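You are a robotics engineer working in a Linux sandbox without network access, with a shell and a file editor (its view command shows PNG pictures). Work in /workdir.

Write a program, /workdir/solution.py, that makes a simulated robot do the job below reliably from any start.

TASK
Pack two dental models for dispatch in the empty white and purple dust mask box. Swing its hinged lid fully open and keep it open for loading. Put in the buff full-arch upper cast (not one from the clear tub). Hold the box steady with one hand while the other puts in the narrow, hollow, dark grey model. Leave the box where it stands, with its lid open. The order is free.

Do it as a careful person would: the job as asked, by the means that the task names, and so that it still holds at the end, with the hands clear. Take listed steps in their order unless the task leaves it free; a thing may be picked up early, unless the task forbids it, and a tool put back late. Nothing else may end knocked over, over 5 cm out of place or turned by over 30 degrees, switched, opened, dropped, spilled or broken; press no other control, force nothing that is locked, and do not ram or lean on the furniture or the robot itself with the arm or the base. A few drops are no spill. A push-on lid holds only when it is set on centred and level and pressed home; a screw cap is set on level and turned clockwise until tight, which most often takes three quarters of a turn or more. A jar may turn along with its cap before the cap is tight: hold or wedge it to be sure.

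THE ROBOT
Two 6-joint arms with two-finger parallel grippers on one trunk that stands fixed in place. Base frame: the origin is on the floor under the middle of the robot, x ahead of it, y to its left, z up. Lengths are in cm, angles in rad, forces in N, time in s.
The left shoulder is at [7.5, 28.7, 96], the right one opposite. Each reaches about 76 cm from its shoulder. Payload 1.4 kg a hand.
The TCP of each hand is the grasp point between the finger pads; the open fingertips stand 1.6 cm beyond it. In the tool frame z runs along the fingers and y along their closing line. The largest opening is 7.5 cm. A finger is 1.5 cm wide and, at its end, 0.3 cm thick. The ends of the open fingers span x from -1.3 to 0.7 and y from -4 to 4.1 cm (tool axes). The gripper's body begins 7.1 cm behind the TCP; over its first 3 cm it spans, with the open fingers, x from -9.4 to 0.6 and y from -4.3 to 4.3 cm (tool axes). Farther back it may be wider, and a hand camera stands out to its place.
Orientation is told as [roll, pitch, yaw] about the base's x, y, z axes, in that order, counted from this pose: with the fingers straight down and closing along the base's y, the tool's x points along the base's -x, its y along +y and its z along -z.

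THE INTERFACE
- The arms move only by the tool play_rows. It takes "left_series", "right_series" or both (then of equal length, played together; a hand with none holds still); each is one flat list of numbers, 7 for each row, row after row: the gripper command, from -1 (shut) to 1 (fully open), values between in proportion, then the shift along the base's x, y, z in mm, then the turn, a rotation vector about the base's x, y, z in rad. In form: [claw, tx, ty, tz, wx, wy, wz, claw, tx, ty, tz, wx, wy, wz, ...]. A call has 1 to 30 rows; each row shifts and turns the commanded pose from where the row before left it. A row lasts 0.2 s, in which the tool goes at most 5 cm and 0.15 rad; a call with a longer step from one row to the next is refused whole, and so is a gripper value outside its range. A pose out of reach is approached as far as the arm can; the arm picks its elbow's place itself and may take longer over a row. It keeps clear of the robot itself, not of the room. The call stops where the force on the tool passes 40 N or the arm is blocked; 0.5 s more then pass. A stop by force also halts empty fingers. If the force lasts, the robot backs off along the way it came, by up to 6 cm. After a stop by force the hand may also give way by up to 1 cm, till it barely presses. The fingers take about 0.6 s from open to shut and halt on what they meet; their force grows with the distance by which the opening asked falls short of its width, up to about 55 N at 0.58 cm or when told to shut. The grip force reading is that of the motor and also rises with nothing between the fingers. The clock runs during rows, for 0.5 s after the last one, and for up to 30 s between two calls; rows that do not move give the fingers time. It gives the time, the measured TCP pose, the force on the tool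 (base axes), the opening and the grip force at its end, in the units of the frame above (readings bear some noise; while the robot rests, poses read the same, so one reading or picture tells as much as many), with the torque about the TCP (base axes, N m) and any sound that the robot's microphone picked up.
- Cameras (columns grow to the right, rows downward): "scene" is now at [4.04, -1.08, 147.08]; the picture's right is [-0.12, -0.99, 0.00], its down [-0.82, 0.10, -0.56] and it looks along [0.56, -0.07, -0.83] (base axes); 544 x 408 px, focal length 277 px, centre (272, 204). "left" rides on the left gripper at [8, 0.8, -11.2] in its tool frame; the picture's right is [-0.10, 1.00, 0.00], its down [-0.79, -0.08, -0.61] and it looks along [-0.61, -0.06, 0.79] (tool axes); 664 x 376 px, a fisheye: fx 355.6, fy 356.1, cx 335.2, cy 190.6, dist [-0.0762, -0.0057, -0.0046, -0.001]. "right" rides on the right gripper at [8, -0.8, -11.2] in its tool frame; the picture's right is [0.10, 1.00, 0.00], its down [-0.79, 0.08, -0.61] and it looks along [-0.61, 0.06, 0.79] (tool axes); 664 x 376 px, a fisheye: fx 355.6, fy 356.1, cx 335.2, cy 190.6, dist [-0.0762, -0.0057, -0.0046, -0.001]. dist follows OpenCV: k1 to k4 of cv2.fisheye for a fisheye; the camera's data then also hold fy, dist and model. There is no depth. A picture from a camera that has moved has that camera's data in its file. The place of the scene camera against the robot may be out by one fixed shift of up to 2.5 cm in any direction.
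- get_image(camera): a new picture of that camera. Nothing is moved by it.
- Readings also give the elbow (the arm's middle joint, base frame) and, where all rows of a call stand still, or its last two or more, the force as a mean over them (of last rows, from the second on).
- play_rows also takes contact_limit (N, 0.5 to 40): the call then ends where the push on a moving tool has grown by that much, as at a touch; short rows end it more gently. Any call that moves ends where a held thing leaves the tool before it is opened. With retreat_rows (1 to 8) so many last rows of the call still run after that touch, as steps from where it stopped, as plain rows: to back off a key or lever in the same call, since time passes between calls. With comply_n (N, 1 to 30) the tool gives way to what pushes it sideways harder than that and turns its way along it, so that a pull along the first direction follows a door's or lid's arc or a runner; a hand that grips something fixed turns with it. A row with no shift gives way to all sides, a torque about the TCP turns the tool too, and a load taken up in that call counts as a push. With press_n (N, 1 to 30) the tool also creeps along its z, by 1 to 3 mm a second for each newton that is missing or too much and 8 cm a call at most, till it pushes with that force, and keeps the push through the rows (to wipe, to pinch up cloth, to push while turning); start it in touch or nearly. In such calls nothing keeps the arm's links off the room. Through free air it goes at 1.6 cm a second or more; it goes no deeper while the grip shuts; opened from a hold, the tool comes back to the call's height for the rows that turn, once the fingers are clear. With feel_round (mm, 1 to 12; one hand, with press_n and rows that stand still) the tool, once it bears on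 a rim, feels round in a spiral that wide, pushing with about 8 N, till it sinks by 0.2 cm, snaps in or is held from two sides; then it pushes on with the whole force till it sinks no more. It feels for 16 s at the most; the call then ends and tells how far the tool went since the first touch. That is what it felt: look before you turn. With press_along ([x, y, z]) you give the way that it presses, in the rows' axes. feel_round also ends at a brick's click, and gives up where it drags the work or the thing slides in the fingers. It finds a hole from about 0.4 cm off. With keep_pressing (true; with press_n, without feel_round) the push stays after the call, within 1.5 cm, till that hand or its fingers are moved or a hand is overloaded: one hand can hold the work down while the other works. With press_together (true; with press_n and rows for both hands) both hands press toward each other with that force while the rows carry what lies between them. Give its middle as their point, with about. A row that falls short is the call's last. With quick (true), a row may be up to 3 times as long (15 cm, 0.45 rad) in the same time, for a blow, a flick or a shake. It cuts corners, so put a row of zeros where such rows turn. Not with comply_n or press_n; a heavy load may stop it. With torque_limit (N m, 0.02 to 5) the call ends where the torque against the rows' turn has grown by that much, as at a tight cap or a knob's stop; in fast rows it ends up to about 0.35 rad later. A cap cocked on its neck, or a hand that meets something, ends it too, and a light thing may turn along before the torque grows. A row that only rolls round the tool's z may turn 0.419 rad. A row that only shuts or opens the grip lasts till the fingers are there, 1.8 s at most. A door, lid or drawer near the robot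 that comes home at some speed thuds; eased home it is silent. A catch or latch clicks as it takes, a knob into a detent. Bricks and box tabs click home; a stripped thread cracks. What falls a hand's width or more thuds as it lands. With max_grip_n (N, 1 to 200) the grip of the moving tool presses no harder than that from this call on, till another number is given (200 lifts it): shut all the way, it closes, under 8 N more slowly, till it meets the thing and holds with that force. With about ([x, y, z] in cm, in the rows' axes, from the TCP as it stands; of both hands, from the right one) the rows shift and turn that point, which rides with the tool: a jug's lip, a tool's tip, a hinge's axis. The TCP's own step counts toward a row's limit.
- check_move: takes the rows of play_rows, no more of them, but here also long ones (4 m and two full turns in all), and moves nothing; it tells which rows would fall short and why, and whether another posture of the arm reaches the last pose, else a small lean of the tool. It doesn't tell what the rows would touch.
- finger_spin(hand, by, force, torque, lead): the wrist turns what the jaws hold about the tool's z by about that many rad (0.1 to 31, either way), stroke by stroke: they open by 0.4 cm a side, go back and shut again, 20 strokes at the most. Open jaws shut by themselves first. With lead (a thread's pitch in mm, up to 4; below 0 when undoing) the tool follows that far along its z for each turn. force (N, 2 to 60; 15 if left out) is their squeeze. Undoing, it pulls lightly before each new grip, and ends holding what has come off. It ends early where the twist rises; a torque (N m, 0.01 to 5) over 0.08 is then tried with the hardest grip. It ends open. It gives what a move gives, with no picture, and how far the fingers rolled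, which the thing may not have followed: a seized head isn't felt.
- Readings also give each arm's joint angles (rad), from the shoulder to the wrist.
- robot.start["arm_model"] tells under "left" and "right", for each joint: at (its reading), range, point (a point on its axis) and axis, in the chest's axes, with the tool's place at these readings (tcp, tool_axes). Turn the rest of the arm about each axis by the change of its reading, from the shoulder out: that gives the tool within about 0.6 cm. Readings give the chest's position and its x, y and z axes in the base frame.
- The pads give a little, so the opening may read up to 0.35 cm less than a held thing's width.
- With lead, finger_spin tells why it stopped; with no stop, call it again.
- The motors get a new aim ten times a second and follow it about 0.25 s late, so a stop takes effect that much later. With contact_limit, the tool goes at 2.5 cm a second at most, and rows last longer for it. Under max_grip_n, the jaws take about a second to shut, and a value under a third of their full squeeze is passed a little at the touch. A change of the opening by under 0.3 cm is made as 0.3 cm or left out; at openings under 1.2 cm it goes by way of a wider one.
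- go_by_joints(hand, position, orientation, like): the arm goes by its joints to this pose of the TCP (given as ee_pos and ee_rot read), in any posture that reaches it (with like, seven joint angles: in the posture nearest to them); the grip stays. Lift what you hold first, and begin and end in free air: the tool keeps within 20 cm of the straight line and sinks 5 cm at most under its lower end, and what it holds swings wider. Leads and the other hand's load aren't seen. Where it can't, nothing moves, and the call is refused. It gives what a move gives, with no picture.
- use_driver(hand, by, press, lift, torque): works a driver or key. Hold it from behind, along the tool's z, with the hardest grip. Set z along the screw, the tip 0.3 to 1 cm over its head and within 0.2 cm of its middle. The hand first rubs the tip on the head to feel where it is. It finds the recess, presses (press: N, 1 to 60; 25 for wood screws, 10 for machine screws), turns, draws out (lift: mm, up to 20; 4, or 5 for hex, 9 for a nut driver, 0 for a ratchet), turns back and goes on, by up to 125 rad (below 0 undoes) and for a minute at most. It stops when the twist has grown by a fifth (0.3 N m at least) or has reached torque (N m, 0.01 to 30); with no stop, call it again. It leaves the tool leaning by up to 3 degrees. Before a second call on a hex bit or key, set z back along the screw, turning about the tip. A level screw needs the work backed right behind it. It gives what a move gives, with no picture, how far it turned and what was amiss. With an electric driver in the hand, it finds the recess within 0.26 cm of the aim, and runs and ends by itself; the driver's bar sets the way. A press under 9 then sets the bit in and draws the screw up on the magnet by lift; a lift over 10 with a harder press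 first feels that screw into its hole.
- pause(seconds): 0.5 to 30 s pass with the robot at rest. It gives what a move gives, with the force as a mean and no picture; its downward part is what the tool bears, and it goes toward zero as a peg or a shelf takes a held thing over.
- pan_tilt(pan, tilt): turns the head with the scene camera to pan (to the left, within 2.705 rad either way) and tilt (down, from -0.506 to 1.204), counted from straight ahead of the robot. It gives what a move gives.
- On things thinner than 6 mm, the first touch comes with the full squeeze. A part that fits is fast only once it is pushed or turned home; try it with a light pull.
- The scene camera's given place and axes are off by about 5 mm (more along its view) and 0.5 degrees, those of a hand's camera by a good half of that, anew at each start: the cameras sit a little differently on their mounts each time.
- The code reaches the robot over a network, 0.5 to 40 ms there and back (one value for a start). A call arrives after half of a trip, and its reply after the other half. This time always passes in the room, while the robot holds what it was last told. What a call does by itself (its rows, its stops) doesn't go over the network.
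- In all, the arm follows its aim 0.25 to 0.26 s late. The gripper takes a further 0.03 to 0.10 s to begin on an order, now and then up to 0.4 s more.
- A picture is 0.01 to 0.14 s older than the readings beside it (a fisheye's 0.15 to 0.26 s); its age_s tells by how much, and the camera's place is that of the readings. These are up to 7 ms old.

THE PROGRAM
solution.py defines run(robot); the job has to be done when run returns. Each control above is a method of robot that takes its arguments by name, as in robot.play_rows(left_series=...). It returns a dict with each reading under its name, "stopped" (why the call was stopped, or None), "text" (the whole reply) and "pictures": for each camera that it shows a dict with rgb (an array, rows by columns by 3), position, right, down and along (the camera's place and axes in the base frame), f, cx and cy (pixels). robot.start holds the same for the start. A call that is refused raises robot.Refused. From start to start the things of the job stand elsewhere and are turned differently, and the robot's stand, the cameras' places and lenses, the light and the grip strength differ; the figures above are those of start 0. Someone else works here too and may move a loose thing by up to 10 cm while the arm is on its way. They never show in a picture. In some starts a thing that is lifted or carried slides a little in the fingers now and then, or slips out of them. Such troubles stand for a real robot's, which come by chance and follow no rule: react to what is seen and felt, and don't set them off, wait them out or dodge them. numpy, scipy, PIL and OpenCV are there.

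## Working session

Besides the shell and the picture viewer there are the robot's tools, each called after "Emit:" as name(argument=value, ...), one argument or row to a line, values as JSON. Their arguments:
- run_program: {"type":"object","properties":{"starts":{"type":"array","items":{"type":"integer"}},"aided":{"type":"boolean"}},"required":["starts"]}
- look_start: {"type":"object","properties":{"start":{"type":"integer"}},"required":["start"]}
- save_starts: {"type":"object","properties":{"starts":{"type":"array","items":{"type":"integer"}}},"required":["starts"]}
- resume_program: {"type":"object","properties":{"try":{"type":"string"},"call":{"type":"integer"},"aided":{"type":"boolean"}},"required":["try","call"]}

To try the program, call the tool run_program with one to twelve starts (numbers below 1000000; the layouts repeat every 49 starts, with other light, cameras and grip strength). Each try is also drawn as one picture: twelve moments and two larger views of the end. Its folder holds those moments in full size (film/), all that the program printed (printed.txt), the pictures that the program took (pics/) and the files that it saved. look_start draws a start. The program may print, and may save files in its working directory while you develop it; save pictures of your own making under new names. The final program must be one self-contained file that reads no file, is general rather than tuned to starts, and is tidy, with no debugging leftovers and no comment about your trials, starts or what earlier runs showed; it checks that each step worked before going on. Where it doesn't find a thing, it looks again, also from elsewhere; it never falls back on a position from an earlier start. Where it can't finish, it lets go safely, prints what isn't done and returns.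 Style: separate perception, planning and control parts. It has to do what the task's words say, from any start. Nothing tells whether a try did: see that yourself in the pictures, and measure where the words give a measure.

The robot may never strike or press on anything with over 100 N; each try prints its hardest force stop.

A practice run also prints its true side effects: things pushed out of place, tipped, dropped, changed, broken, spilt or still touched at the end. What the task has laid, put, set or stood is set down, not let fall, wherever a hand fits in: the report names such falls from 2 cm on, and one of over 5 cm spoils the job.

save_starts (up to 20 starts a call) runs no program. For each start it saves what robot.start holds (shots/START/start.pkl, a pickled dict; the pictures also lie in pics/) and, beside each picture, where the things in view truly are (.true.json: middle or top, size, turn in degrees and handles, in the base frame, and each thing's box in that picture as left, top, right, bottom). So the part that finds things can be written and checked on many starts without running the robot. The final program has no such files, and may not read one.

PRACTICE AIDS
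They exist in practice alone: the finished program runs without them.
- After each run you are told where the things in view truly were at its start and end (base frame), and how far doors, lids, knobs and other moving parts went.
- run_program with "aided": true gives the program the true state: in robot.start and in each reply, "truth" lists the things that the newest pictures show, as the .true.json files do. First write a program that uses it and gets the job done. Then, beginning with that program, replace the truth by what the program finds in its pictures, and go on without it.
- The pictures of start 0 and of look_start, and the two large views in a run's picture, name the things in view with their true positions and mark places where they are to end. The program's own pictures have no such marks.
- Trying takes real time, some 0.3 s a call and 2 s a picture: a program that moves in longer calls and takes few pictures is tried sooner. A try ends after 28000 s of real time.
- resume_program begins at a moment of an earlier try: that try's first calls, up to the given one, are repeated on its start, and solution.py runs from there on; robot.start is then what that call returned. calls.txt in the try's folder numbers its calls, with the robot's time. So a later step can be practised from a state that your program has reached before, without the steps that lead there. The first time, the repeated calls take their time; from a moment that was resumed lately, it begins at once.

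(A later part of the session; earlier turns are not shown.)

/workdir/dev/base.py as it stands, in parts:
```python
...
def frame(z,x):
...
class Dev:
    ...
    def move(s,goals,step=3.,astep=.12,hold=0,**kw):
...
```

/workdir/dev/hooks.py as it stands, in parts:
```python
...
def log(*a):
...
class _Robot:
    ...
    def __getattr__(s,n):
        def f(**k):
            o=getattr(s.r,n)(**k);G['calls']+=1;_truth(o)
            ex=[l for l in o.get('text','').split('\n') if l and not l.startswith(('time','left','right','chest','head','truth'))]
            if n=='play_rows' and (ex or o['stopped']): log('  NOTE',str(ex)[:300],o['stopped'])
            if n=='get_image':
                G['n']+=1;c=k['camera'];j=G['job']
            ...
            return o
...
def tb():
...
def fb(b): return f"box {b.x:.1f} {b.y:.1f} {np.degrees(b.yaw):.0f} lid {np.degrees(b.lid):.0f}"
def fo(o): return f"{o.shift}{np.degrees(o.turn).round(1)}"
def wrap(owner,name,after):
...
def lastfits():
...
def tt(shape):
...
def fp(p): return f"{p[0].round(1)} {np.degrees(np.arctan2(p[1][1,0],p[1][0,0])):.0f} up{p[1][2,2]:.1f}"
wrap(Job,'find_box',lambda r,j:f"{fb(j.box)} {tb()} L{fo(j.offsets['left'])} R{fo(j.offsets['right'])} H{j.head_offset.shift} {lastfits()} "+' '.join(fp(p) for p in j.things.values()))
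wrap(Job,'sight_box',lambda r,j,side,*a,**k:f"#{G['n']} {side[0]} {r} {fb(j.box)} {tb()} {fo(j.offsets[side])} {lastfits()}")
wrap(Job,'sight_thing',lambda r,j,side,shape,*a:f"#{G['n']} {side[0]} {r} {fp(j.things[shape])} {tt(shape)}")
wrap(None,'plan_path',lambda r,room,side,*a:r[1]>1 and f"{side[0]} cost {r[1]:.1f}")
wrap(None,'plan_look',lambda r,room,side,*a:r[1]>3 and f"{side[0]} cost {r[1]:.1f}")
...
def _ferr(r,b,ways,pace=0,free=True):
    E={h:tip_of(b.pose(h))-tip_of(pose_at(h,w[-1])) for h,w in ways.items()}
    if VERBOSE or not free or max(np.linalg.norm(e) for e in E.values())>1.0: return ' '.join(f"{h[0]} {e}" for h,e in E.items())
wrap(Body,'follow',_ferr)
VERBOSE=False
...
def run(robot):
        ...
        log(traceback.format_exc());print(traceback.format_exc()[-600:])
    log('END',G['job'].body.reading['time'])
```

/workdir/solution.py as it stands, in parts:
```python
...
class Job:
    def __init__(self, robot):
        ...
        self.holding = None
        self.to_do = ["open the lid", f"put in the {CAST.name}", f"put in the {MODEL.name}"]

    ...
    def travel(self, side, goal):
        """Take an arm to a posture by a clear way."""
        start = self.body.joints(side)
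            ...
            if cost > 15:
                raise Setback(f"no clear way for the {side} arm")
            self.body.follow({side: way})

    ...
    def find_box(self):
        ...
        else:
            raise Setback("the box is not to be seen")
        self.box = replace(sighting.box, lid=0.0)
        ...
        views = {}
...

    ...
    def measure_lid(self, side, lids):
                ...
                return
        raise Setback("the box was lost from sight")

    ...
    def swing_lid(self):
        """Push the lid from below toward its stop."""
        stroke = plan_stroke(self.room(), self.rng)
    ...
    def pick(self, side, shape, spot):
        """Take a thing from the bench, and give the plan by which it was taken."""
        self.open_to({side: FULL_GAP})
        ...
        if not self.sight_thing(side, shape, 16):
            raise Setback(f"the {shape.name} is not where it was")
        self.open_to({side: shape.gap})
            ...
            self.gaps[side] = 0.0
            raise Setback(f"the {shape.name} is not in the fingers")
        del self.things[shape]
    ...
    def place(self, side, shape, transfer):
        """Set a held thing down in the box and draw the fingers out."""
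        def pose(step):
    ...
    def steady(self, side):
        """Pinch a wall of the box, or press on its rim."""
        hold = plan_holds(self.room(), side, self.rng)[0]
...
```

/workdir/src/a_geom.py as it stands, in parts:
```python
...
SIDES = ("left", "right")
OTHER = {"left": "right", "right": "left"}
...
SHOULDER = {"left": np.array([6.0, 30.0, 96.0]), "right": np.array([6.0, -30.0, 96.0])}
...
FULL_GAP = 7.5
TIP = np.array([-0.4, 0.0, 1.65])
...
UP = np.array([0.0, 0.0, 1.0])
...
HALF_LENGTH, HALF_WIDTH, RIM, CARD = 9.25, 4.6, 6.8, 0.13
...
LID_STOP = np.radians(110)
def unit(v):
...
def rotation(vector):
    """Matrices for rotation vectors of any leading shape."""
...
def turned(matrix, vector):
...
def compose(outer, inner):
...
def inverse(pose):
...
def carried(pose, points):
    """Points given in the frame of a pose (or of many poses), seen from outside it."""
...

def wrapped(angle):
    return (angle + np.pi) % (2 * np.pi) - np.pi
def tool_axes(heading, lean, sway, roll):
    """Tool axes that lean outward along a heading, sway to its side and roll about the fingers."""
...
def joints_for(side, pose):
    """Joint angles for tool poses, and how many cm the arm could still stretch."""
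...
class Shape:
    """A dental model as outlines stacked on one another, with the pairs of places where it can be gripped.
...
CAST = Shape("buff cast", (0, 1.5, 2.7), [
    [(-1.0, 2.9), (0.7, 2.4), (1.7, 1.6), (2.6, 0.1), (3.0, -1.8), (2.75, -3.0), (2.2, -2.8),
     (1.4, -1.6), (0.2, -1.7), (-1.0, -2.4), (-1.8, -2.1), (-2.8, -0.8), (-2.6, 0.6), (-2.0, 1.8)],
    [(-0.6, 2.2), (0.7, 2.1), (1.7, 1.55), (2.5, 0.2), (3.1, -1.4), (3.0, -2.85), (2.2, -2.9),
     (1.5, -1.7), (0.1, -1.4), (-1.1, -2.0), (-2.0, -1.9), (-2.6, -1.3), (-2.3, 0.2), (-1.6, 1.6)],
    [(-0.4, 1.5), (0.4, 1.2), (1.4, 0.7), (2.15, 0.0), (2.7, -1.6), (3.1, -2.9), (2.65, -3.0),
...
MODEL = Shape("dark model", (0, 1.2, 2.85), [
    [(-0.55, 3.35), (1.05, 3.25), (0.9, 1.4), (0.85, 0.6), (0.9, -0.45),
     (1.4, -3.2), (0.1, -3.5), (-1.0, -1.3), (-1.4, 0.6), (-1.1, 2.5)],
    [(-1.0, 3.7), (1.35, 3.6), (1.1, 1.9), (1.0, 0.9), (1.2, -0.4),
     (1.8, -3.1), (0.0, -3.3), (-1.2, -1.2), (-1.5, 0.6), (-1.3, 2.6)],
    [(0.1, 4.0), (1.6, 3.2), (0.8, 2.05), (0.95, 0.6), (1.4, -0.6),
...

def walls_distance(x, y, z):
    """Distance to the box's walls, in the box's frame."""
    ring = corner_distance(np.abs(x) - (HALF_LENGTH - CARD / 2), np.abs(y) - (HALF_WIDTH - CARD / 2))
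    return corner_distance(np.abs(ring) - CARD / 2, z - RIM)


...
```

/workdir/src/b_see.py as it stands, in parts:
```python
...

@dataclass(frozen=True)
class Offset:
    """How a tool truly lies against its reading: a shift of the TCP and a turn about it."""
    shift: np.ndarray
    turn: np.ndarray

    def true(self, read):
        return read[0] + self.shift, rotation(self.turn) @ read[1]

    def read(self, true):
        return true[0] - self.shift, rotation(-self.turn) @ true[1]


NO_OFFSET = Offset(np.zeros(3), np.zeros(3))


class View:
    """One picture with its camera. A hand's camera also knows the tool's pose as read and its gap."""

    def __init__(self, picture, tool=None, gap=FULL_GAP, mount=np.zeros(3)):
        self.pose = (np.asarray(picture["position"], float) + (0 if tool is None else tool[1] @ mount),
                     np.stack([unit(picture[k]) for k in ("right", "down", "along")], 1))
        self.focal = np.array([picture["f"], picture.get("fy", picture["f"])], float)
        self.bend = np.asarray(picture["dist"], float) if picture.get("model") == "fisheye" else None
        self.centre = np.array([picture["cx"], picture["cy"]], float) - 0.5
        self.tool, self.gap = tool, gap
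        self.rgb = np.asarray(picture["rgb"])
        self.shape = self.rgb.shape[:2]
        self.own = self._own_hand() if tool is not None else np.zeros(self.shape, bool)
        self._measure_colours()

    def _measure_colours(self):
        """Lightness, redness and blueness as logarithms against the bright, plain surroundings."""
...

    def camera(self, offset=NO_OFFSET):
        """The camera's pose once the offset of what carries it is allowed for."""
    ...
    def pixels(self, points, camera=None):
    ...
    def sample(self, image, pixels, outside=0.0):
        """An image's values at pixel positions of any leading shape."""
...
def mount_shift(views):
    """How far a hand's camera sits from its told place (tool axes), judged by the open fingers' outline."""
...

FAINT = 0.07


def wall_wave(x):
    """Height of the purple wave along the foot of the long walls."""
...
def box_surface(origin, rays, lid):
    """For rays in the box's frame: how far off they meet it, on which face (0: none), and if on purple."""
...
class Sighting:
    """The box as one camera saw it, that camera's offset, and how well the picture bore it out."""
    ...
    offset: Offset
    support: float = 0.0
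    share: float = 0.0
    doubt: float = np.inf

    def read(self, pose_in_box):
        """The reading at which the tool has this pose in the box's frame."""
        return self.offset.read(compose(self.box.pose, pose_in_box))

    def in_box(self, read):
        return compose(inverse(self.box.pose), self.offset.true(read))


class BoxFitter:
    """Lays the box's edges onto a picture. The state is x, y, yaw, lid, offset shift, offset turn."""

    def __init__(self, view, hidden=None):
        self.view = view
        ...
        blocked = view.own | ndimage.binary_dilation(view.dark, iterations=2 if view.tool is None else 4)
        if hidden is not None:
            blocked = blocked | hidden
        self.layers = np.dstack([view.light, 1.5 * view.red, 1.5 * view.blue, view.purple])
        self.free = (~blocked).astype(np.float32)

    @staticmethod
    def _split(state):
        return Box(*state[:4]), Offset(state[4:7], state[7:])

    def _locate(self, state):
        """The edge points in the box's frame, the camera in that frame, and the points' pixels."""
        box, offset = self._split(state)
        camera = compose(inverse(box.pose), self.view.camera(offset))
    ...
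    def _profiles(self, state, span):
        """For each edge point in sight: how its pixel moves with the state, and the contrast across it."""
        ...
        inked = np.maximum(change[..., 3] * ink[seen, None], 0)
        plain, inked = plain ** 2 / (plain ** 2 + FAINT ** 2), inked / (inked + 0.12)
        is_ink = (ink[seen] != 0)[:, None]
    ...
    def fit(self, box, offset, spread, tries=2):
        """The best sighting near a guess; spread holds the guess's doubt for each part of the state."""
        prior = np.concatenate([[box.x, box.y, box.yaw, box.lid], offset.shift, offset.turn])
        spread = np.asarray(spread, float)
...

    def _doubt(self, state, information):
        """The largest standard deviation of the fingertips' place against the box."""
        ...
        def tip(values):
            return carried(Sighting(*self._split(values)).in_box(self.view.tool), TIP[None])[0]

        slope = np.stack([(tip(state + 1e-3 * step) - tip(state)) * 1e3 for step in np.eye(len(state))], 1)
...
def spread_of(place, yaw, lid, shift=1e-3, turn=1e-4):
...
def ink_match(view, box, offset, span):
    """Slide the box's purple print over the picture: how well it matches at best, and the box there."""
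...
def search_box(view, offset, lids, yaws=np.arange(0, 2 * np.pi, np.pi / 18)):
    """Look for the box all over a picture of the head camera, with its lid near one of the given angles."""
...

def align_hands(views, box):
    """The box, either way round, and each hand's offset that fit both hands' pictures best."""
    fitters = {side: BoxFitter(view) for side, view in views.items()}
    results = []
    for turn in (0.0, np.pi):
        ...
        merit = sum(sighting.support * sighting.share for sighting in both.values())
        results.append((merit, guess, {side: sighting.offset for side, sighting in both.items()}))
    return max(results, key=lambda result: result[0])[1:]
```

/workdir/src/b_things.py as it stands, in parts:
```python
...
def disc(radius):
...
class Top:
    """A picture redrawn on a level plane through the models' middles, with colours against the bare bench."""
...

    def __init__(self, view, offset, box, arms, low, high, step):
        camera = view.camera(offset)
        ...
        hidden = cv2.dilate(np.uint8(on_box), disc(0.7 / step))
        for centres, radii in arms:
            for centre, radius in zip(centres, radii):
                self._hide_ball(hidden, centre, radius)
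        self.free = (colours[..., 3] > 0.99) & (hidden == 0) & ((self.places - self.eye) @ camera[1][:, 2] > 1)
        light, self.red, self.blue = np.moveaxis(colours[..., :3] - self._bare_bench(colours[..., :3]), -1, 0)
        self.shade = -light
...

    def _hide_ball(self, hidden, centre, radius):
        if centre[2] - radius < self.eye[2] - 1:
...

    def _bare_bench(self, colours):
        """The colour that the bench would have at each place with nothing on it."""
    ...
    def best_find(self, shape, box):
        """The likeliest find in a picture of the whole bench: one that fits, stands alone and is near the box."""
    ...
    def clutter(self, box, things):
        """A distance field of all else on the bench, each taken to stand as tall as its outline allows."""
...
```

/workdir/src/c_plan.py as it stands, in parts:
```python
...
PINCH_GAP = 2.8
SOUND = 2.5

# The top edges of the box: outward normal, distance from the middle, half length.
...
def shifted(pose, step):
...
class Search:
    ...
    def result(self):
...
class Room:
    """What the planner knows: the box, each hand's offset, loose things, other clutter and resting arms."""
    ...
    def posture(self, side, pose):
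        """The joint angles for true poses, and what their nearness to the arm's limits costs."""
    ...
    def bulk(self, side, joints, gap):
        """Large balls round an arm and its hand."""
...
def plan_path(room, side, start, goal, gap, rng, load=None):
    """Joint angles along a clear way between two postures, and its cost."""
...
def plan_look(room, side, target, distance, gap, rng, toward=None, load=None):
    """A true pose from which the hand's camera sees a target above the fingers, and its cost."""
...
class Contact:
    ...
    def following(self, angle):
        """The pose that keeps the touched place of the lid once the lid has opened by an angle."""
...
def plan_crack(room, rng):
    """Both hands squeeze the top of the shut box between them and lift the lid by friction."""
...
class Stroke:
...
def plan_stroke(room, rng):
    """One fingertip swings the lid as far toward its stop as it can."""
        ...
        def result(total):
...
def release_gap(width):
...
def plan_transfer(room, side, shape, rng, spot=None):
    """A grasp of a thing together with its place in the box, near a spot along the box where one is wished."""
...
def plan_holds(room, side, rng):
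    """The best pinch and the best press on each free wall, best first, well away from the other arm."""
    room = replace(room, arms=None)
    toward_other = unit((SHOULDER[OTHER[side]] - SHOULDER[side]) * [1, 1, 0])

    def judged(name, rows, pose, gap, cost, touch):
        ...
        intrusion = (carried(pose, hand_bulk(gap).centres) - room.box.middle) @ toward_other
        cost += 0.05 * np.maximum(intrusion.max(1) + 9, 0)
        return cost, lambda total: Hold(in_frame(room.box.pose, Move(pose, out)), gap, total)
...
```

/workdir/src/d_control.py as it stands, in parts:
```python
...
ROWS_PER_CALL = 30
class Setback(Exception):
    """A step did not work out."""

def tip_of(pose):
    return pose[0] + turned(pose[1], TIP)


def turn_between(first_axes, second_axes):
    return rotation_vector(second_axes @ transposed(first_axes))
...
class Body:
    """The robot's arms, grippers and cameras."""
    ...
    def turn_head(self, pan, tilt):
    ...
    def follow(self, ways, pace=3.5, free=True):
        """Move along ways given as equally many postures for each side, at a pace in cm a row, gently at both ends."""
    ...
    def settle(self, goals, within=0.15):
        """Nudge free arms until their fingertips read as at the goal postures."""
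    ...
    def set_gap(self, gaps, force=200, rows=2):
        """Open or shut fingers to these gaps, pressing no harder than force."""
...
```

```bash
cd /workdir && python - <<'E'
s=open('src/b_see.py').read()
s=s.replace("FAINT = 0.07\n\n\n","")
s=s.replace("plain ** 2 / (plain ** 2 + FAINT ** 2)","plain ** 2 / (plain ** 2 + faint ** 2)")
s=s.replace("""        plain, inked = plain""","""        faint = 0.06 if view.tool is None else 0.03
        plain, inked = plain""")
s=s.replace('''its camera. A hand's camera also knows the tool's pose as read and its gap."""

    def __init__(self, picture, tool=None, gap=FULL_GAP, mount=np.zeros(3)):''',
'''its camera. A hand's camera also knows the tool's pose as read and its gap.

    own marks the pixels that the robot itself covers; arms are balls round those that may be in the way.
    """

    def __init__(self, picture, tool=None, gap=FULL_GAP, mount=np.zeros(3), arms=()):''')
s=s.replace("""        self._measure_colours()

""","""        for centres, radii in arms:
            self.own |= self._behind(centres, radii)
        self._measure_colours()

""",1)
s=s.replace('''    def camera(self, offset=NO_OFFSET):''','''    def _behind(self, centres, radii):
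        """The pixels that a set of balls covers."""
        rows, columns = np.indices(self.shape)[:, ::2, ::2]
        toward = centres - self.pose[0]
        grazing = np.sqrt(np.maximum((toward ** 2).sum(1) - radii ** 2, 1))
        covered = (self.rays(np.stack([columns, rows], -1)) @ toward.T > grazing).any(-1)
        return covered.repeat(2, 0).repeat(2, 1)[:self.shape[0], :self.shape[1]]

    def camera(self, offset=NO_OFFSET):''')
s=s.replace('''    def __init__(self, view, hidden=None):''','''    def __init__(self, view):''').replace('''        if hidden is not None:
            blocked = blocked | hidden
''','')
s=s.replace('''    def read(self, pose_in_box):
        """The reading at which the tool has this pose in the box's frame."""
        return self.offset.read(compose(self.box.pose, pose_in_box))

    def in_box(self, read):
        return compose(inverse(self.box.pose), self.offset.true(read))

''','')
s=s.replace('''    support: float = 0.0
    share: float = 0.0
    doubt: float = np.inf

''','''    support: float = 0.0
    share: float = 0.0
    doubt: float = np.inf

''')
s=s.replace('''            return carried(Sighting(*self._split(values)).in_box(self.view.tool), TIP[None])[0]
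''','''            box, offset = self._split(values)
            return tip_of(compose(inverse(box.pose), offset.true(self.view.tool)))
''')
s=s.replace('''    @staticmethod
    def _split(state):
''','''    @staticmethod
    def _join(box, offset):
        return np.concatenate([[box.x, box.y, box.yaw, box.lid], offset.shift, offset.turn])

    @staticmethod
    def _split(state):
''')
s=s.replace("prior = np.concatenate([[box.x, box.y, box.yaw, box.lid], offset.shift, offset.turn])","prior = self._join(box, offset)")
s=s.replace('''    def _doubt(self, state, information):''','''    def evidence(self, box, offset):
        """How many of the box's edge points stand out in the picture, less a share for each that should."""
        _, response, _, free, _ = self._profiles(self._join(box, offset), 4)
        gain = response[:, 3:6].max(1) - 0.5 * response[:, [0, 1, 7, 8]].mean(1) - 0.3
        return float(gain[free[:, 4]].sum())

    def _doubt(self, state, information):''')
s=s.replace('''


def align_hands''','''

def track_box(view, offset, box):
    """Find the box again in a picture of the head camera, with its lid at any angle."""
    fitter = BoxFitter(view)
    lids = np.linspace(0, LID_STOP, 12)
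    sightings = [fitter.fit(replace(box, lid=lid), offset, spread_of(0.7, 0.08, 0.08), 1) for lid in lids]
    best = max(sightings, key=lambda sighting: fitter.evidence(sighting.box, offset))
    return best if best.share > 0.55 and ink_match(view, best.box, offset, 1)[0] > 0.5 else None


def align_hands''')
s=s.replace('''        results.append((merit, guess, {side: sighting.offset for side, sighting in both.items()}))
    return max(results, key=lambda result: result[0])[1:]''','''        results.append((merit, both))
    return max(results, key=lambda result: result[0])[1]''')
s=s.replace('"""The box, either way round, and each hand\'s offset that fit both hands\' pictures best."""','"""A sighting for each hand of the one box, either way round, that fits both hands\' pictures best."""')
open('src/b_see.py','w').write(s)

s=open('src/b_things.py').read()
s=s.replace("def __init__(self, view, offset, box, arms, low, high, step):","def __init__(self, view, offset, box, low, high, step):")
s=s.replace('''        for centres, radii in arms:
            for centre, radius in zip(centres, radii):
                self._hide_ball(hidden, centre, radius)
''','')
a=s.index("    def _hide_ball");b=s.index("    def _bare_bench");s=s[:a]+s[b:]
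s+='''

def seen_in_box(view, offset, box, shape):
    """Where a thing shows on the box's floor (base frame), or None."""
    step = 0.2
    xs, ys = (np.arange(0.6 - half, half - 0.6, step) for half in (HALF_LENGTH, HALF_WIDTH))
    places = np.stack(np.meshgrid(xs, ys, [Shape.MIDDLE + 0.5]), -1)[:, :, 0]
    camera = compose(inverse(box.pose), view.camera(offset))
    rays = places - camera[0]
    light, blue, free = np.moveaxis(view.sample(np.dstack([view.light, view.blue, ~view.own]), view.pixels(places, camera)), -1, 0)
    free = (free > 0.99) & (box_surface(camera[0], unit(rays), box.lid)[0] > np.linalg.norm(rays, axis=-1))
    free = ndimage.binary_erosion(free, iterations=2, border_value=1)
    if not free.any():
        return None
    alike = blue < -0.25 if shape is CAST else (light < np.percentile(light[free], 85) - 0.8) & (blue > -0.1)
    alike = cv2.morphologyEx(np.uint8(alike & free), cv2.MORPH_OPEN, disc(0.4 / step)) > 0
    return carried(box.pose, places[alike].mean(0)[None])[0] - 0.5 * UP if alike.sum() * step ** 2 > 3 else None
'''
open('src/b_things.py','w').write(s)

s=open('src/d_control.py').read()
t='''def tip_of(pose):
    return pose[0] + turned(pose[1], TIP)


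'''
s=s.replace(t,'');open('src/d_control.py','w').write(s)
s=open('src/a_geom.py').read()
s=s.replace("def wrapped(angle):",t+"def wrapped(angle):").replace("angle)\n\n\n\ndef walls","angle)\n\n\ndef walls");open('src/a_geom.py','w').write(s)

s=open('src/c_plan.py').read()
s=s.replace("SOUND = 2.5\n","")
s=s.replace('''    """The best pinch and the best press on each free wall, best first, well away from the other arm."""
    room = replace(room, arms=None)
''','''    """The best pinch and the best press on each free wall, best first, well away from the other arm."""
''')
s=s.replace("cost += 0.05 * np.maximum(intrusion.max(1) + 9, 0)","cost += 0.02 * np.maximum(intrusion.max(1) + 9, 0)")
s+='''

@dataclass(frozen=True)
class Roles:
    """The hand that carries a thing, and how the other steadies the box meanwhile, if it does."""
    side: str
    hold: Hold
    cost: float


def plan_roles(room, shape, rng, steadied, spot=None):
    """Share out the work of putting a thing into the box."""
    def with_arm(side, move, gap):
        joints = room.posture(side, compose(room.box.pose, move.pose))[0]
        return replace(room, arms={**room.arms, side: (joints, gap)})

    options = []
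    for side in sorted(SIDES, key=lambda side: np.linalg.norm(room.things[shape][0] - SHOULDER[side])):
        transfer, hold = plan_transfer(room, side, shape, rng, spot), None
        cost = transfer.cost
        if steadied:
            hold = plan_holds(with_arm(side, transfer.place, shape.gap), OTHER[side], rng)[0]
            cost = hold.cost + plan_transfer(with_arm(OTHER[side], hold.move, hold.gap), side, shape, rng, spot).cost
        options.append(Roles(side, hold, cost + 0.3 * len(options)))
        if cost < 1.5:
            break
    return min(options, key=lambda roles: roles.cost)
'''
open('src/c_plan.py','w').write(s)
E
cat > src/e_job.py <<'E'

# =====================================================================================
# The job
# =====================================================================================

PARK = {side: joints_for(side, (np.array([20.0, 48 * sign, 105]), tool_axes(0.9 * sign, 0.2, 0, 0)))[0]
        for side, sign in zip(SIDES, (1, -1))}
HEAD_AIMS = ((0.0, 0.85), (0.3, 0.75), (-0.3, 0.95))
GRIP_FORCE = {CAST: 30, MODEL: 22}
OPEN_ENOUGH = LID_STOP - np.radians(6)
WIDE_ENOUGH_FOR_A_FINGER = 0.35


class Worker:
    """What is known of the bench, and the ways to move over it and to look at it."""

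    def __init__(self, robot):
        self.body = Body(robot)
        self.rng = np.random.default_rng(0)
        self.box, self.clutter, self.things, self.packed = None, None, {}, []
        self.offsets = dict.fromkeys(SIDES, NO_OFFSET)
        self.sightings = {side: [] for side in SIDES}
        self.head_offset = NO_OFFSET
        self.mounts = dict.fromkeys(SIDES, np.zeros(3))
        self.gaps = dict.fromkeys(SIDES, FULL_GAP)
        self.loads = dict.fromkeys(SIDES)

    def room(self):
        return Room(self.box, dict(self.offsets), dict(self.things), self.clutter,
                    {side: (self.body.joints(side), self.gaps[side]) for side in SIDES})

    def joints(self, side, pose):
        return joints_for(side, self.offsets[side].read(pose))[0]

    def true_pose(self, side):
        return self.offsets[side].true(self.body.pose(side))

    def on_box(self, pose):
        return compose(self.box.pose, pose)

    # ------------------------------------------------------------ moving

    def travel(self, side, goal):
        """Take an arm to a posture by a clear way."""
        start = self.body.joints(side)
        if np.abs(goal - start).max() > 0.04:
            way, cost = plan_path(self.room(), side, start, goal, self.gaps[side], self.rng, self.loads[side])
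            if cost > 15:
                raise Setback(f"no clear way for the {side} arm")
            self.body.follow({side: way})

    def glide(self, goals, pace=1.0, within=None, free=True):
        """Take hands straight to true poses, and nudge them to within a tolerance where one is given."""
        ways = {}
        for side, goal in goals.items():
            here = self.true_pose(side)
            shares = np.linspace(0, 1, 5)[:, None]
            ways[side] = self.joints(side, (here[0] + shares * (goal[0] - here[0]),
                                            rotation(shares * turn_between(here[1], goal[1])) @ here[1]))
            ways[side][0] = self.body.joints(side)
        self.body.follow(ways, pace, free)
        if within:
            self.body.settle({side: way[-1] for side, way in ways.items()}, within)

    def open_to(self, gaps):
        gaps = {side: gap for side, gap in gaps.items() if gap != self.gaps[side]}
        if gaps:
            self.body.set_gap(gaps)
            self.gaps.update(gaps)

    def park(self, sides=SIDES):
        for side in sorted(sides, key=lambda side: -self.body.pose(side)[0][2]):
            self.travel(side, PARK[side])

    def go_look(self, side, target, distance, toward=None):
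        pose, _ = plan_look(self.room(), side, target, distance, self.gaps[side], self.rng, toward, self.loads[side])
        self.travel(side, self.joints(side, pose))

    # ------------------------------------------------------------ looking

    def view(self, camera):
        room = self.room()
        arms = [room.bulk(side, *room.arms[side]) for side in SIDES if side != camera]
        picture = self.body.picture(camera)
        if camera not in SIDES:
            return View(picture, arms=arms)
        tool, gap = self.body.pose(camera), self.body.gap(camera)
        if not self.sightings[camera]:
            self.mounts[camera] = mount_shift([View(picture, tool, gap)])
        return View(picture, tool, gap, self.mounts[camera], arms)

    def usual_offset(self, side):
        """A hand's offset, averaged over all its sightings of the box."""
        sightings = self.sightings[side]
        weights = [1 / (0.15 ** 2 + sighting.doubt ** 2) for sighting in sightings]
        return Offset(np.average([sighting.offset.shift for sighting in sightings], 0, weights),
                      np.average([sighting.offset.turn for sighting in sightings], 0, weights))

    def map_bench(self, view):
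        """Find the models that are still to be packed, and the clutter, in a picture of the head camera."""
        top = Top(view, self.head_offset, self.box, (22, -62), (98, 66), 0.2)
        for shape in (CAST, MODEL):
            if shape not in self.packed:
                self.things.pop(shape, None)
                find = top.best_find(shape, self.box)
                if find:
                    self.things[shape] = find.pose
        self.clutter = top.clutter(self.box, self.things)

    def spot_box(self, lids):
        """Search the whole bench for the box with the head camera, turning the head if need be."""
        for aim in HEAD_AIMS:
            self.body.turn_head(*aim)
            view = self.view("scene")
            sighting = search_box(view, self.head_offset, lids)
            if sighting:
                return view, sighting.box
        raise Setback("the box is not to be seen")

    def calibrate(self):
        """Find the shut box, and measure by it how the hands and the head truly lie against their readings."""
        self.sightings = {side: [] for side in SIDES}
        self.offsets, self.head_offset = dict.fromkeys(SIDES, NO_OFFSET), NO_OFFSET
        view, box = self.spot_box([0.0])
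        self.box = replace(box, lid=0.0)
        self.map_bench(view)
        views = {}
        for side in SIDES:
            self.go_look(side, self.box.middle, 25)
            views[side] = self.view(side)
        sightings = align_hands(views, self.box)
        self.park()
        view = self.view("scene")
        box = replace(sightings["left"].box, lid=0.0)
        overview = BoxFitter(view).fit(box, NO_OFFSET, spread_of(0.01, 0.03, 0.002, 1.3, 0.006))
        if min(sighting.share for sighting in (overview, *sightings.values())) < 0.65:
            raise Setback("the cameras do not agree on the box")
        self.box, self.head_offset = box, overview.offset
        for side, sighting in sightings.items():
            self.offsets[side] = sighting.offset
            self.sightings[side].append(replace(sighting, doubt=0.4))
        self.map_bench(view)

    def survey(self):
        """Measure the box, its lid and what lies on the bench anew with the head camera."""
        view = self.view("scene")
        sighting = track_box(view, self.head_offset, self.box)
        if not sighting:
            view, box = self.spot_box([0.0, 0.6, LID_STOP])
            sighting = track_box(view, self.head_offset, box)
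        if not sighting:
            raise Setback("the box was lost from sight")
        self.move_box(sighting.box)
        self.offsets = {side: self.usual_offset(side) for side in SIDES}
        self.map_bench(view)

    def move_box(self, box):
        """Take note of the box's new pose; what is packed goes with it."""
        change = compose(box.pose, inverse(self.box.pose))
        self.things.update({shape: compose(change, self.things[shape]) for shape in self.packed})
        self.box = replace(box, lid=float(np.clip(box.lid, 0, LID_STOP)))

    def sight_box(self, side, nudged=False):
        """Refit a hand's offset to the box in its picture, and the box too where it may have been nudged."""
        spread = spread_of(0.7, 0.07, 0.04, 0.3, 0.018) if nudged else spread_of(0.01, 0.001, 0.04, 0.5, 0.02)
        sighting = BoxFitter(self.view(side)).fit(self.box, self.usual_offset(side), spread, 3)
        if sighting.share > 0.62 and sighting.support > 40:
            self.move_box(sighting.box)
            self.offsets[side] = sighting.offset
            if not nudged:
                self.sightings[side].append(sighting)
            return
        overview = BoxFitter(self.view("scene")).fit(self.box, self.head_offset, spread_of(0.5, 0.05, 0.04))
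        if overview.share < 0.55 or overview.support < 25:
            raise Setback("the box is not where it was")
        self.move_box(overview.box)

    def sight_thing(self, side, shape):
        """Look for a thing round the place where it is thought to be."""
        middle = self.things[shape][0][:2]
        top = Top(self.view(side), self.offsets[side], self.box, middle - 20, middle + 20, 0.12)
        finds = [find for find in top.finds(shape) if find.fit > 0.68 and np.linalg.norm(find.pose[0][:2] - middle) < 14]
        if not finds:
            raise Setback(f"the {shape.name} is not where it was")
        self.things[shape] = finds[0].pose

    def sight_in_box(self, camera, shape):
        """Whether a camera sees a thing lie in the box."""
        place = seen_in_box(self.view(camera), self.offsets.get(camera, self.head_offset), self.box, shape)
        if place is not None and shape not in self.packed:
            self.things[shape] = self.things.get(shape, (place, np.eye(3)))
            self.packed.append(shape)
        return place is not None


class Job(Worker):
    """The steps of the job, each tried again after a setback."""

    def __init__(self, robot):
        super().__init__(robot)
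        self.exits = dict.fromkeys(SIDES)
        self.squeeze = 1.2

    # ------------------------------------------------------------ the lid

    def crack_lid(self):
        """Lift the lid a little way between the shut fingers of both hands."""
        crack = plan_crack(self.room(), self.rng)
        contacts = crack.contacts

        def poses(advance, angle=None, away=0.0):
            return {side: self.on_box(shifted(contact.following(self.box.lid if angle is None else angle),
                                              advance * contact.press + away * contact.away))
                    for side, contact in contacts.items()}

        self.open_to(dict.fromkeys(SIDES, 0.0))
        for side in SIDES:
            self.travel(side, self.joints(side, poses(-1.2, away=1.2)[side]))
            self.sight_box(side)
        self.glide(poses(-1.2, away=0.2), within=0.15)
        self.exits = {side: (0.0, self.box.pose[1] @ (contact.away - contact.press)) for side, contact in contacts.items()}
        self.glide(poses(-0.6), within=0.3)
        advance = -0.6
        while advance < 1.8:
            before, advance = poses(advance), advance + 0.3
            self.body.follow({side: [self.joints(side, before[side]), self.joints(side, pose)]
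                              for side, pose in poses(advance).items()}, free=False)
            held_back = sum((tip_of(pose) - tip_of(self.true_pose(side))) @ self.box.pose[1] @ contacts[side].press
                            for side, pose in poses(advance).items())
            if held_back > self.squeeze:
                break
        steps = [poses(advance, angle) for angle in np.linspace(self.box.lid, crack.angle, 7)]
        self.body.follow({side: [self.joints(side, step[side]) for step in steps] for side in SIDES}, 0.5, free=False)
        self.body.follow({side: [self.joints(side, steps[-1][side]), self.joints(side, pose)]
                          for side, pose in poses(-1.2, crack.angle, 0.8).items()}, 0.7)
        self.exits = dict.fromkeys(SIDES)
        self.box = replace(self.box, lid=crack.angle)
        self.squeeze = min(self.squeeze + 0.4, 2.4)

    def swing_lid(self):
        """Push the lid from below toward its stop."""
        stroke = plan_stroke(self.room(), self.rng)
        side = stroke.side
        self.open_to({side: 0.0})
        self.go_look(side, self.box.middle + 3 * UP, 24, self.on_box(stroke.entry)[1])
        self.sight_box(side)
        self.travel(side, self.joints(side, self.on_box(stroke.entry)))
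        way = [self.joints(side, self.on_box(pose)) for pose in stroke.poses + [stroke.leave]]
        self.body.follow({side: [self.body.joints(side)] + way[:-1]}, 0.8)
        self.body.settle({side: way[-2]}, 0.5)
        self.body.follow({side: [self.body.joints(side), way[-1]]})
        self.box = replace(self.box, lid=min(stroke.angle, LID_STOP))

    # ------------------------------------------------------------ the models

    def pick(self, side, shape, spot):
        """Take a thing from the bench, and give the plan by which it was taken."""
        def pose(step):
            return compose(self.things[shape], shifted(transfer.pick.pose, step * transfer.pick.out))

        self.open_to({side: FULL_GAP})
        self.go_look(side, self.things[shape][0], 22)
        self.sight_thing(side, shape)
        self.open_to({side: shape.gap})
        for _ in range(4):
            transfer = plan_transfer(self.room(), side, shape, self.rng, spot)
            planned = carried(self.things[shape], shape.skin)
            self.travel(side, self.joints(side, pose(4.5)))
            self.sight_thing(side, shape)
            if np.abs(carried(self.things[shape], shape.skin) - planned).max() < 1.2:
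                break
        self.glide({side: pose(3.0)}, within=0.2)
        self.exits[side] = shape.gap, 4.5 * self.things[shape][1] @ transfer.pick.out
        self.glide({side: pose(0.0)}, within=0.3)
        self.body.set_gap({side: 0.0}, GRIP_FORCE[shape], 3)
        if abs(self.body.gap(side) - transfer.width) > 1.2:
            raise Setback(f"the fingers did not shut well on the {shape.name}")
        lifted = shifted(pose(0.0), 4.5 * UP)
        self.gaps[side], self.loads[side] = release_gap(transfer.width), carried(transfer.held, shape.skin)
        del self.things[shape]
        self.glide({side: lifted})
        self.exits[side] = None
        self.check_grip(side, shape)
        return transfer

    def check_grip(self, side, shape):
        if self.body.gap(side) < 0.7:
            raise Setback(f"the {shape.name} is not in the fingers")

    def place(self, side, shape, transfer):
        """Set a held thing down in the box and draw the fingers out."""
        def pose(step):
            return self.on_box(shifted(transfer.place.pose, step * transfer.place.out))

        self.travel(side, self.joints(side, pose(8.0)))
        self.check_grip(side, shape)
        self.sight_box(side, nudged=shape is MODEL)
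        self.glide({side: pose(6.0)}, within=0.25)
        self.exits[side] = self.gaps[side], 8.0 * self.box.pose[1] @ transfer.place.out
        self.glide({side: pose(0.0)}, within=0.5)
        self.check_grip(side, shape)
        self.leave(side)
        position, axes = compose(pose(0.0), transfer.held)
        self.things[shape] = position - UP * transfer.fall, axes

    def steady(self, side, hold):
        """Pinch a wall of the box, or press on its rim."""
        def pose(step):
            return self.on_box(shifted(hold.move.pose, step * hold.move.out))

        self.open_to({side: hold.gap})
        self.travel(side, self.joints(side, pose(4.0)))
        self.sight_box(side)
        self.glide({side: pose(3.0)}, within=0.2)
        self.exits[side] = hold.gap, 4.0 * self.box.pose[1] @ hold.move.out
        if hold.gap:
            self.glide({side: pose(0.0)}, within=0.25)
            self.body.set_gap({side: 0.0}, 6, 3)
            self.glide({side: shifted(pose(0.0), -0.5 * UP)}, free=False)
        else:
            self.glide({side: pose(-0.8)}, free=False)

    def leave(self, side):
        """Let go of whatever a hand touches, and draw it back the way it came."""
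        if self.exits[side]:
            (gap, step), self.exits[side] = self.exits[side], None
            self.body.set_gap({side: gap})
            self.gaps[side], self.loads[side] = gap, None
            self.glide({side: shifted(self.true_pose(side), step)})

    def pack(self, shape):
        """Put a thing into the box and see that it lies there."""
        spot = None
        roles = plan_roles(self.room(), shape, self.rng, shape is MODEL, spot)
        if roles.hold:
            self.steady(OTHER[roles.side], roles.hold)
        self.place(roles.side, shape, self.pick(roles.side, shape, spot))
        self.sight_in_box(roles.side, shape)
        self.go_look(roles.side, self.box.middle - 2 * UP, 24)
        self.sight_in_box(roles.side, shape)
        if shape not in self.packed:
            self.packed.append(shape)
        self.leave(OTHER[roles.side])

    # ------------------------------------------------------------ the whole

    def undone(self):
        lid = [] if self.box and self.box.lid > OPEN_ENOUGH else ["open the lid"]
        return lid + [f"put in the {shape.name}" for shape in (CAST, MODEL) if shape not in self.packed]

    def next_step(self):
        if self.box.lid < WIDE_ENOUGH_FOR_A_FINGER:
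            self.crack_lid()
        elif self.box.lid < OPEN_ENOUGH:
            self.swing_lid()
        else:
            shape = MODEL if CAST in self.packed else CAST
            if shape not in self.things:
                raise Setback(f"the {shape.name} is not to be seen")
            self.pack(shape)

    def stand_back(self):
        for side in SIDES:
            self.leave(side)
        self.park()

    def run(self):
        self.body.follow({side: [self.body.joints(side), PARK[side]] for side in SIDES})
        self.calibrate()
        for _ in range(12):
            try:
                self.next_step()
            except Setback as setback:
                print("Setback:", setback)
            self.stand_back()
            self.survey()
            if not self.undone():
                break
        for step in self.undone():
            print("Not done:", step)


def run(robot):
    Job(robot).run()
E
python - <<'E'
s=open('/workdir/dev/hooks.py').read()
a=s.index("wrap(Job,'find_box'");b=s.index("wrap(None,'plan_path'")
s=s[:a]+'''def fth(j): return ' '.join(k.name[0]+fp(p) for k,p in j.things.items())
wrap(Worker,'calibrate',lambda r,j:f"{fb(j.box)} {tb()} L{fo(j.offsets['left'])} R{fo(j.offsets['right'])} H{j.head_offset.shift} {lastfits()} "+fth(j))
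wrap(Worker,'survey',lambda r,j:f"#{G['n']} {fb(j.box)} {tb()} {lastfits()} {fth(j)} | {tt(CAST)} {tt(MODEL)}")
wrap(Worker,'sight_box',lambda r,j,side,*a,**k:f"#{G['n']} {side[0]} {fb(j.box)} {tb()} {fo(j.offsets[side])} {lastfits()}")
wrap(Worker,'sight_thing',lambda r,j,side,shape,*a:f"#{G['n']} {side[0]} {fp(j.things[shape])} {tt(shape)}")
wrap(Worker,'sight_in_box',lambda r,j,side,shape,*a:f"#{G['n']} {side[0]} {r} {tt(shape)} {tb()}")
wrap(None,'plan_roles',lambda r,room,shape,*a:f"{shape.name} {r.side} {r.cost:.1f}")
wrap(Job,'steady',lambda r,j,*a:tb())
_print=print
def print(*a): log('PRINT',*a,lastfits(),tb());_print(*a)
JL=[]
_pl=Body._play
def pl(s,rows,**k):
    q0={h:s.joints(h) for h in rows}
    try: _pl(s,rows,**k)
    finally:
        for h in rows: JL.append((G['calls'],h,q0[h],joints_for(h,s.arms[h].aim)[0],s.joints(h),s.arms[h].heading.copy(),s.arms[h].sag.copy(),len(rows[h])))
Body._play=pl
_cr=Job.crack_lid
def cr(s):
    G['crack']=True
    try: _cr(s)
    finally: G['crack']=False
Job.crack_lid=cr
_fo=Body.follow
def fol(s,ways,pace=3.5,free=True):
    global ROWS_PER_CALL
    G['watch']=G.get('crack') and pace in(.5,.7)
    if G['watch'] and SPLIT: ROWS_PER_CALL=3
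    try: _fo(s,ways,pace,free)
    finally: ROWS_PER_CALL=30;G['watch']=False
Body.follow=fol
SPLIT=False
'''+s[b:]
s=s.replace("            if n=='get_image':","""            if G.get('watch') and n=='play_rows': log('   lift',tb(),G['truth']['dust mask box']['centre'][2],o['left_ee_pos'],o['right_ee_pos'])
            if n=='get_image':""")
s=s.replace("    log('END'","    pickle.dump(JL,open('joints.pkl','wb'))\n    log('END'")
s=s.replace("if VERBOSE or not free or","if VERBOSE or (not free and G.get('crack')) or")
open('/workdir/dev/hooks.py','w').write(s)
E
echo "SPLIT=True" > dev/split.py; cat build.py; python build.py hooks split && python -c "import solution"; rm -f log.txt
```

```text
import sys,glob
s=''.join(open(f).read() for f in sorted(glob.glob('/workdir/src/[a-e]*.py')))
for f in sys.argv[1:]: s+=open(f'/workdir/dev/{f}.py').read()
open('/workdir/solution.py','w').write(s);compile(s,'s','exec');print(len(s.split('\n')),'lines')
2138 lines
```

Emit:
run_program(
  starts=[1,3,12,22],
  aided=true,
)

```text
start 1: the program crashed; ended at 34 s after 10 calls; force stops 0; side effects: none; picture: runs/013_start1/film.png
truly, at the start (base frame, cm): dust mask box lid middle [61.9, -0.2, 80.9], turned to -0.0 degrees (shut 0.0, open 110.0); buff upper cast middle [37.8, -6.8, 75.4], turned -133.0 degrees; dust mask box middle [61.9, -0.2, 77.4], turned -90.0 degrees; hollow printed model middle [56.9, 14.9, 75.4], turned -53.0 degrees; microfibre cloth middle [50.2, -47.2, 74.3], its own corners [[37.8, -36.4, 74.3], [39.3, -58.8, 74.4], [61.9, -57.5, 74.3], [60.4, -35.1, 74.4]], 100% lying open; sponge middle [38.0, -75.0, 75.6]; small base former middle [49.2, 33.8, 75.6], turned -90.0 degrees
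truly, at the end (base frame, cm): dust mask box lid middle [61.9, -0.2, 80.9], turned to -0.0 degrees (shut 0.0, open 110.0); buff upper cast middle [37.8, -6.8, 75.4], turned -133.0 degrees; dust mask box middle [61.9, -0.2, 77.4], turned -90.0 degrees; hollow printed model middle [56.9, 14.9, 75.4], turned -53.0 degrees; handpiece middle [43.4, 59.8, 75.3], turned 53.0 degrees; collet ring middle [43.8, 59.4, 75.3], turned to 0.0 degrees (shut 0.0, open 60.0); microfibre cloth middle [50.2, -47.2, 74.3], its own corners [[37.8, -36.4, 74.3], [39.3, -58.8, 74.4], [61.9, -57.5, 74.3], [60.4, -35.1, 74.4]], 100% lying open; sponge middle [38.0, -75.0, 75.6]; pink wax rod middle [47.8, 62.8, 74.2], turned -141.0 degrees; small base former middle [49.2, 33.8, 75.6], turned -90.0 degrees
truly, parts that move: dust mask box lid turns from 0 (shut) to 110 (open) degrees: -0 at the start, -0 to -0 on the way, -0 at the end; collet ring turns from 0 (shut) to 60 (open) degrees: 0 at the start, 0 to 0 on the way, 0 at the end
Traceback (most recent call last):
  File "solution.py", line 2132, in run
    try: _run(_Robot(robot))
         ~~~~^^^^^^^^^^^^^^^
  File "solution.py", line 2037, in run
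    Job(robot).run()
    ~~~~~~~~~~~~~~^^
  File "solution.py", line 2022, in run
    self.calibrate()
    ~~~~~~~~~~~~~~^^
  File "solution.py", line 2070, in new
    if m: log(name,m,f'({time.time()-t:.0f}s)')
          ~~~^^^^^^^^^^^^^^^^^^^^^^^^^^^^^^^^^^
  File "solution.py", line 2044, in log
    print(f"[{G['calls']}]",*a,file=LOG);LOG.flush()
    ~~~~~^^^^^^^^^^^^^^^^^^^^^^^^^^^^^^^
TypeError: print() got an unexpected keyword argument 'file'

During handling of the above exception, another exception occurred:

Traceback (most recent call last):
  File "solution.py", line 2134, in run
    log(traceback.format_exc());print(traceback.format_exc()[-600:])
    ~~~^^^^^^^^^^^^^^^^^^^^^^^^
  File "solution.py", line 2044, in log
    print(f"[{G['calls']}]",*a,file=LOG);LOG.flush()
    ~~~~~^^^^^^^^^^^^^^^^^^^^^^^^^^^^^^^
TypeError: print() got an unexpected keyword argument 'file'

start 3: the program crashed; ended at 39 s after 12 calls; force stops 0; side effects: none; picture: runs/013_start3/film.png
truly, at the start (base frame, cm): dust mask box lid middle [60.4, -3.8, 80.9], turned to -0.0 degrees (shut 0.0, open 110.0); buff upper cast middle [47.4, -22.2, 75.4], turned 160.0 degrees; dust mask box middle [60.4, -3.8, 77.4], turned 175.0 degrees; hollow printed model middle [46.3, 7.2, 75.4], turned -23.0 degrees; small base former middle [54.2, 28.7, 75.6], turned -90.0 degrees; white cast scrap middle [59.2, 35.6, 76.7], turned -66.0 degrees
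truly, at the end (base frame, cm): dust mask box lid middle [60.4, -3.8, 80.9], turned to -0.0 degrees (shut 0.0, open 110.0); buff upper cast middle [47.4, -22.2, 75.4], turned 160.0 degrees; dust mask box middle [60.4, -3.8, 77.4], turned 175.0 degrees; hollow printed model middle [46.3, 7.2, 75.4], turned -23.0 degrees; handpiece middle [48.4, 54.8, 75.3], turned 53.0 degrees; collet ring middle [48.8, 54.4, 75.3], turned to 0.0 degrees (shut 0.0, open 60.0)
truly, parts that move: dust mask box lid turns from 0 (shut) to 110 (open) degrees: -0 at the start, -0 to -0 on the way, -0 at the end; collet ring turns from 0 (shut) to 60 (open) degrees: 0 at the start, 0 to 0 on the way, 0 at the end
Traceback (most recent call last):
  File "solution.py", line 2132, in run
    try: _run(_Robot(robot))
         ~~~~^^^^^^^^^^^^^^^
  File "solution.py", line 2037, in run
    Job(robot).run()
    ~~~~~~~~~~~~~~^^
  File "solution.py", line 2022, in run
    self.calibrate()
    ~~~~~~~~~~~~~~^^
  File "solution.py", line 2070, in new
    if m: log(name,m,f'({time.time()-t:.0f}s)')
          ~~~^^^^^^^^^^^^^^^^^^^^^^^^^^^^^^^^^^
  File "solution.py", line 2044, in log
    print(f"[{G['calls']}]",*a,file=LOG);LOG.flush()
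    ~~~~~^^^^^^^^^^^^^^^^^^^^^^^^^^^^^^^
TypeError: print() got an unexpected keyword argument 'file'

During handling of the above exception, another exception occurred:

Traceback (most recent call last):
  File "solution.py", line 2134, in run
    log(traceback.format_exc());print(traceback.format_exc()[-600:])
    ~~~^^^^^^^^^^^^^^^^^^^^^^^^
  File "solution.py", line 2044, in log
    print(f"[{G['calls']}]",*a,file=LOG);LOG.flush()
    ~~~~~^^^^^^^^^^^^^^^^^^^^^^^^^^^^^^^
TypeError: print() got an unexpected keyword argument 'file'

start 12: the program crashed; ended at 35 s after 10 calls; force stops 0; side effects: none; picture: runs/013_start12/film.png
truly, at the start (base frame, cm): dust mask box lid middle [62.9, -4.1, 80.9], turned to -0.0 degrees (shut 0.0, open 110.0); buff upper cast middle [44.8, -15.9, 75.4], turned -65.0 degrees; dust mask box middle [62.9, -4.1, 77.4], turned 33.0 degrees; hollow printed model middle [42.4, 9.5, 75.4], turned -120.0 degrees; small base former middle [54.2, 23.7, 75.6], turned -90.0 degrees
truly, at the end (base frame, cm): dust mask box lid middle [62.9, -4.1, 80.9], turned to -0.0 degrees (shut 0.0, open 110.0); buff upper cast middle [44.8, -15.9, 75.4], turned -65.0 degrees; dust mask box middle [62.9, -4.1, 77.4], turned 33.0 degrees; hollow printed model middle [42.4, 9.5, 75.4], turned -120.0 degrees; handpiece middle [48.4, 49.8, 75.3], turned 53.0 degrees; collet ring middle [48.8, 49.4, 75.3], turned to 0.0 degrees (shut 0.0, open 60.0)
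truly, parts that move: dust mask box lid turns from 0 (shut) to 110 (open) degrees: -0 at the start, -0 to -0 on the way, -0 at the end; collet ring turns from 0 (shut) to 60 (open) degrees: 0 at the start, 0 to 0 on the way, 0 at the end
Traceback (most recent call last):
  File "solution.py", line 2132, in run
    try: _run(_Robot(robot))
         ~~~~^^^^^^^^^^^^^^^
  File "solution.py", line 2037, in run
    Job(robot).run()
    ~~~~~~~~~~~~~~^^
  File "solution.py", line 2022, in run
    self.calibrate()
    ~~~~~~~~~~~~~~^^
  File "solution.py", line 2070, in new
    if m: log(name,m,f'({time.time()-t:.0f}s)')
          ~~~^^^^^^^^^^^^^^^^^^^^^^^^^^^^^^^^^^
  File "solution.py", line 2044, in log
    print(f"[{G['calls']}]",*a,file=LOG);LOG.flush()
    ~~~~~^^^^^^^^^^^^^^^^^^^^^^^^^^^^^^^
TypeError: print() got an unexpected keyword argument 'file'

During handling of the above exception, another exception occurred:

Traceback (most recent call last):
  File "solution.py", line 2134, in run
    log(traceback.format_exc());print(traceback.format_exc()[-600:])
    ~~~^^^^^^^^^^^^^^^^^^^^^^^^
  File "solution.py", line 2044, in log
    print(f"[{G['calls']}]",*a,file=LOG);LOG.flush()
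    ~~~~~^^^^^^^^^^^^^^^^^^^^^^^^^^^^^^^
TypeError: print() got an unexpected keyword argument 'file'

start 22: the program crashed; ended at 48 s after 12 calls; force stops 0; side effects: none; picture: runs/013_start22/film.png
truly, at the start (base frame, cm): dust mask box lid middle [64.1, 7.5, 80.9], turned to -0.0 degrees (shut 0.0, open 110.0); buff upper cast middle [50.0, -11.7, 75.4], turned 122.0 degrees; dust mask box middle [64.1, 7.5, 77.4], turned 160.0 degrees; hollow printed model middle [48.5, 27.4, 75.4], turned 176.0 degrees; small base former middle [59.2, 33.7, 75.6], turned -90.0 degrees; white cast scrap middle [64.2, 40.6, 76.7], turned -66.0 degrees
truly, at the end (base frame, cm): dust mask box lid middle [64.1, 7.5, 80.9], turned to -0.0 degrees (shut 0.0, open 110.0); buff upper cast middle [50.0, -11.7, 75.4], turned 122.0 degrees; dust mask box middle [64.1, 7.5, 77.4], turned 160.0 degrees; hollow printed model middle [48.5, 27.4, 75.4], turned 176.0 degrees
truly, parts that move: dust mask box lid turns from 0 (shut) to 110 (open) degrees: -0 at the start, -0 to -0 on the way, -0 at the end
Traceback (most recent call last):
  File "solution.py", line 2132, in run
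    try: _run(_Robot(robot))
         ~~~~^^^^^^^^^^^^^^^
  File "solution.py", line 2037, in run
    Job(robot).run()
    ~~~~~~~~~~~~~~^^
  File "solution.py", line 2022, in run
    self.calibrate()
    ~~~~~~~~~~~~~~^^
  File "solution.py", line 2070, in new
    if m: log(name,m,f'({time.time()-t:.0f}s)')
          ~~~^^^^^^^^^^^^^^^^^^^^^^^^^^^^^^^^^^
  File "solution.py", line 2044, in log
    print(f"[{G['calls']}]",*a,file=LOG);LOG.flush()
    ~~~~~^^^^^^^^^^^^^^^^^^^^^^^^^^^^^^^
TypeError: print() got an unexpected keyword argument 'file'

During handling of the above exception, another exception occurred:

Traceback (most recent call last):
  File "solution.py", line 2134, in run
    log(traceback.format_exc());print(traceback.format_exc()[-600:])
    ~~~^^^^^^^^^^^^^^^^^^^^^^^^
  File "solution.py", line 2044, in log
    print(f"[{G['calls']}]",*a,file=LOG);LOG.flush()
    ~~~~~^^^^^^^^^^^^^^^^^^^^^^^^^^^^^^^
TypeError: print() got an unexpected keyword argument 'file'
```

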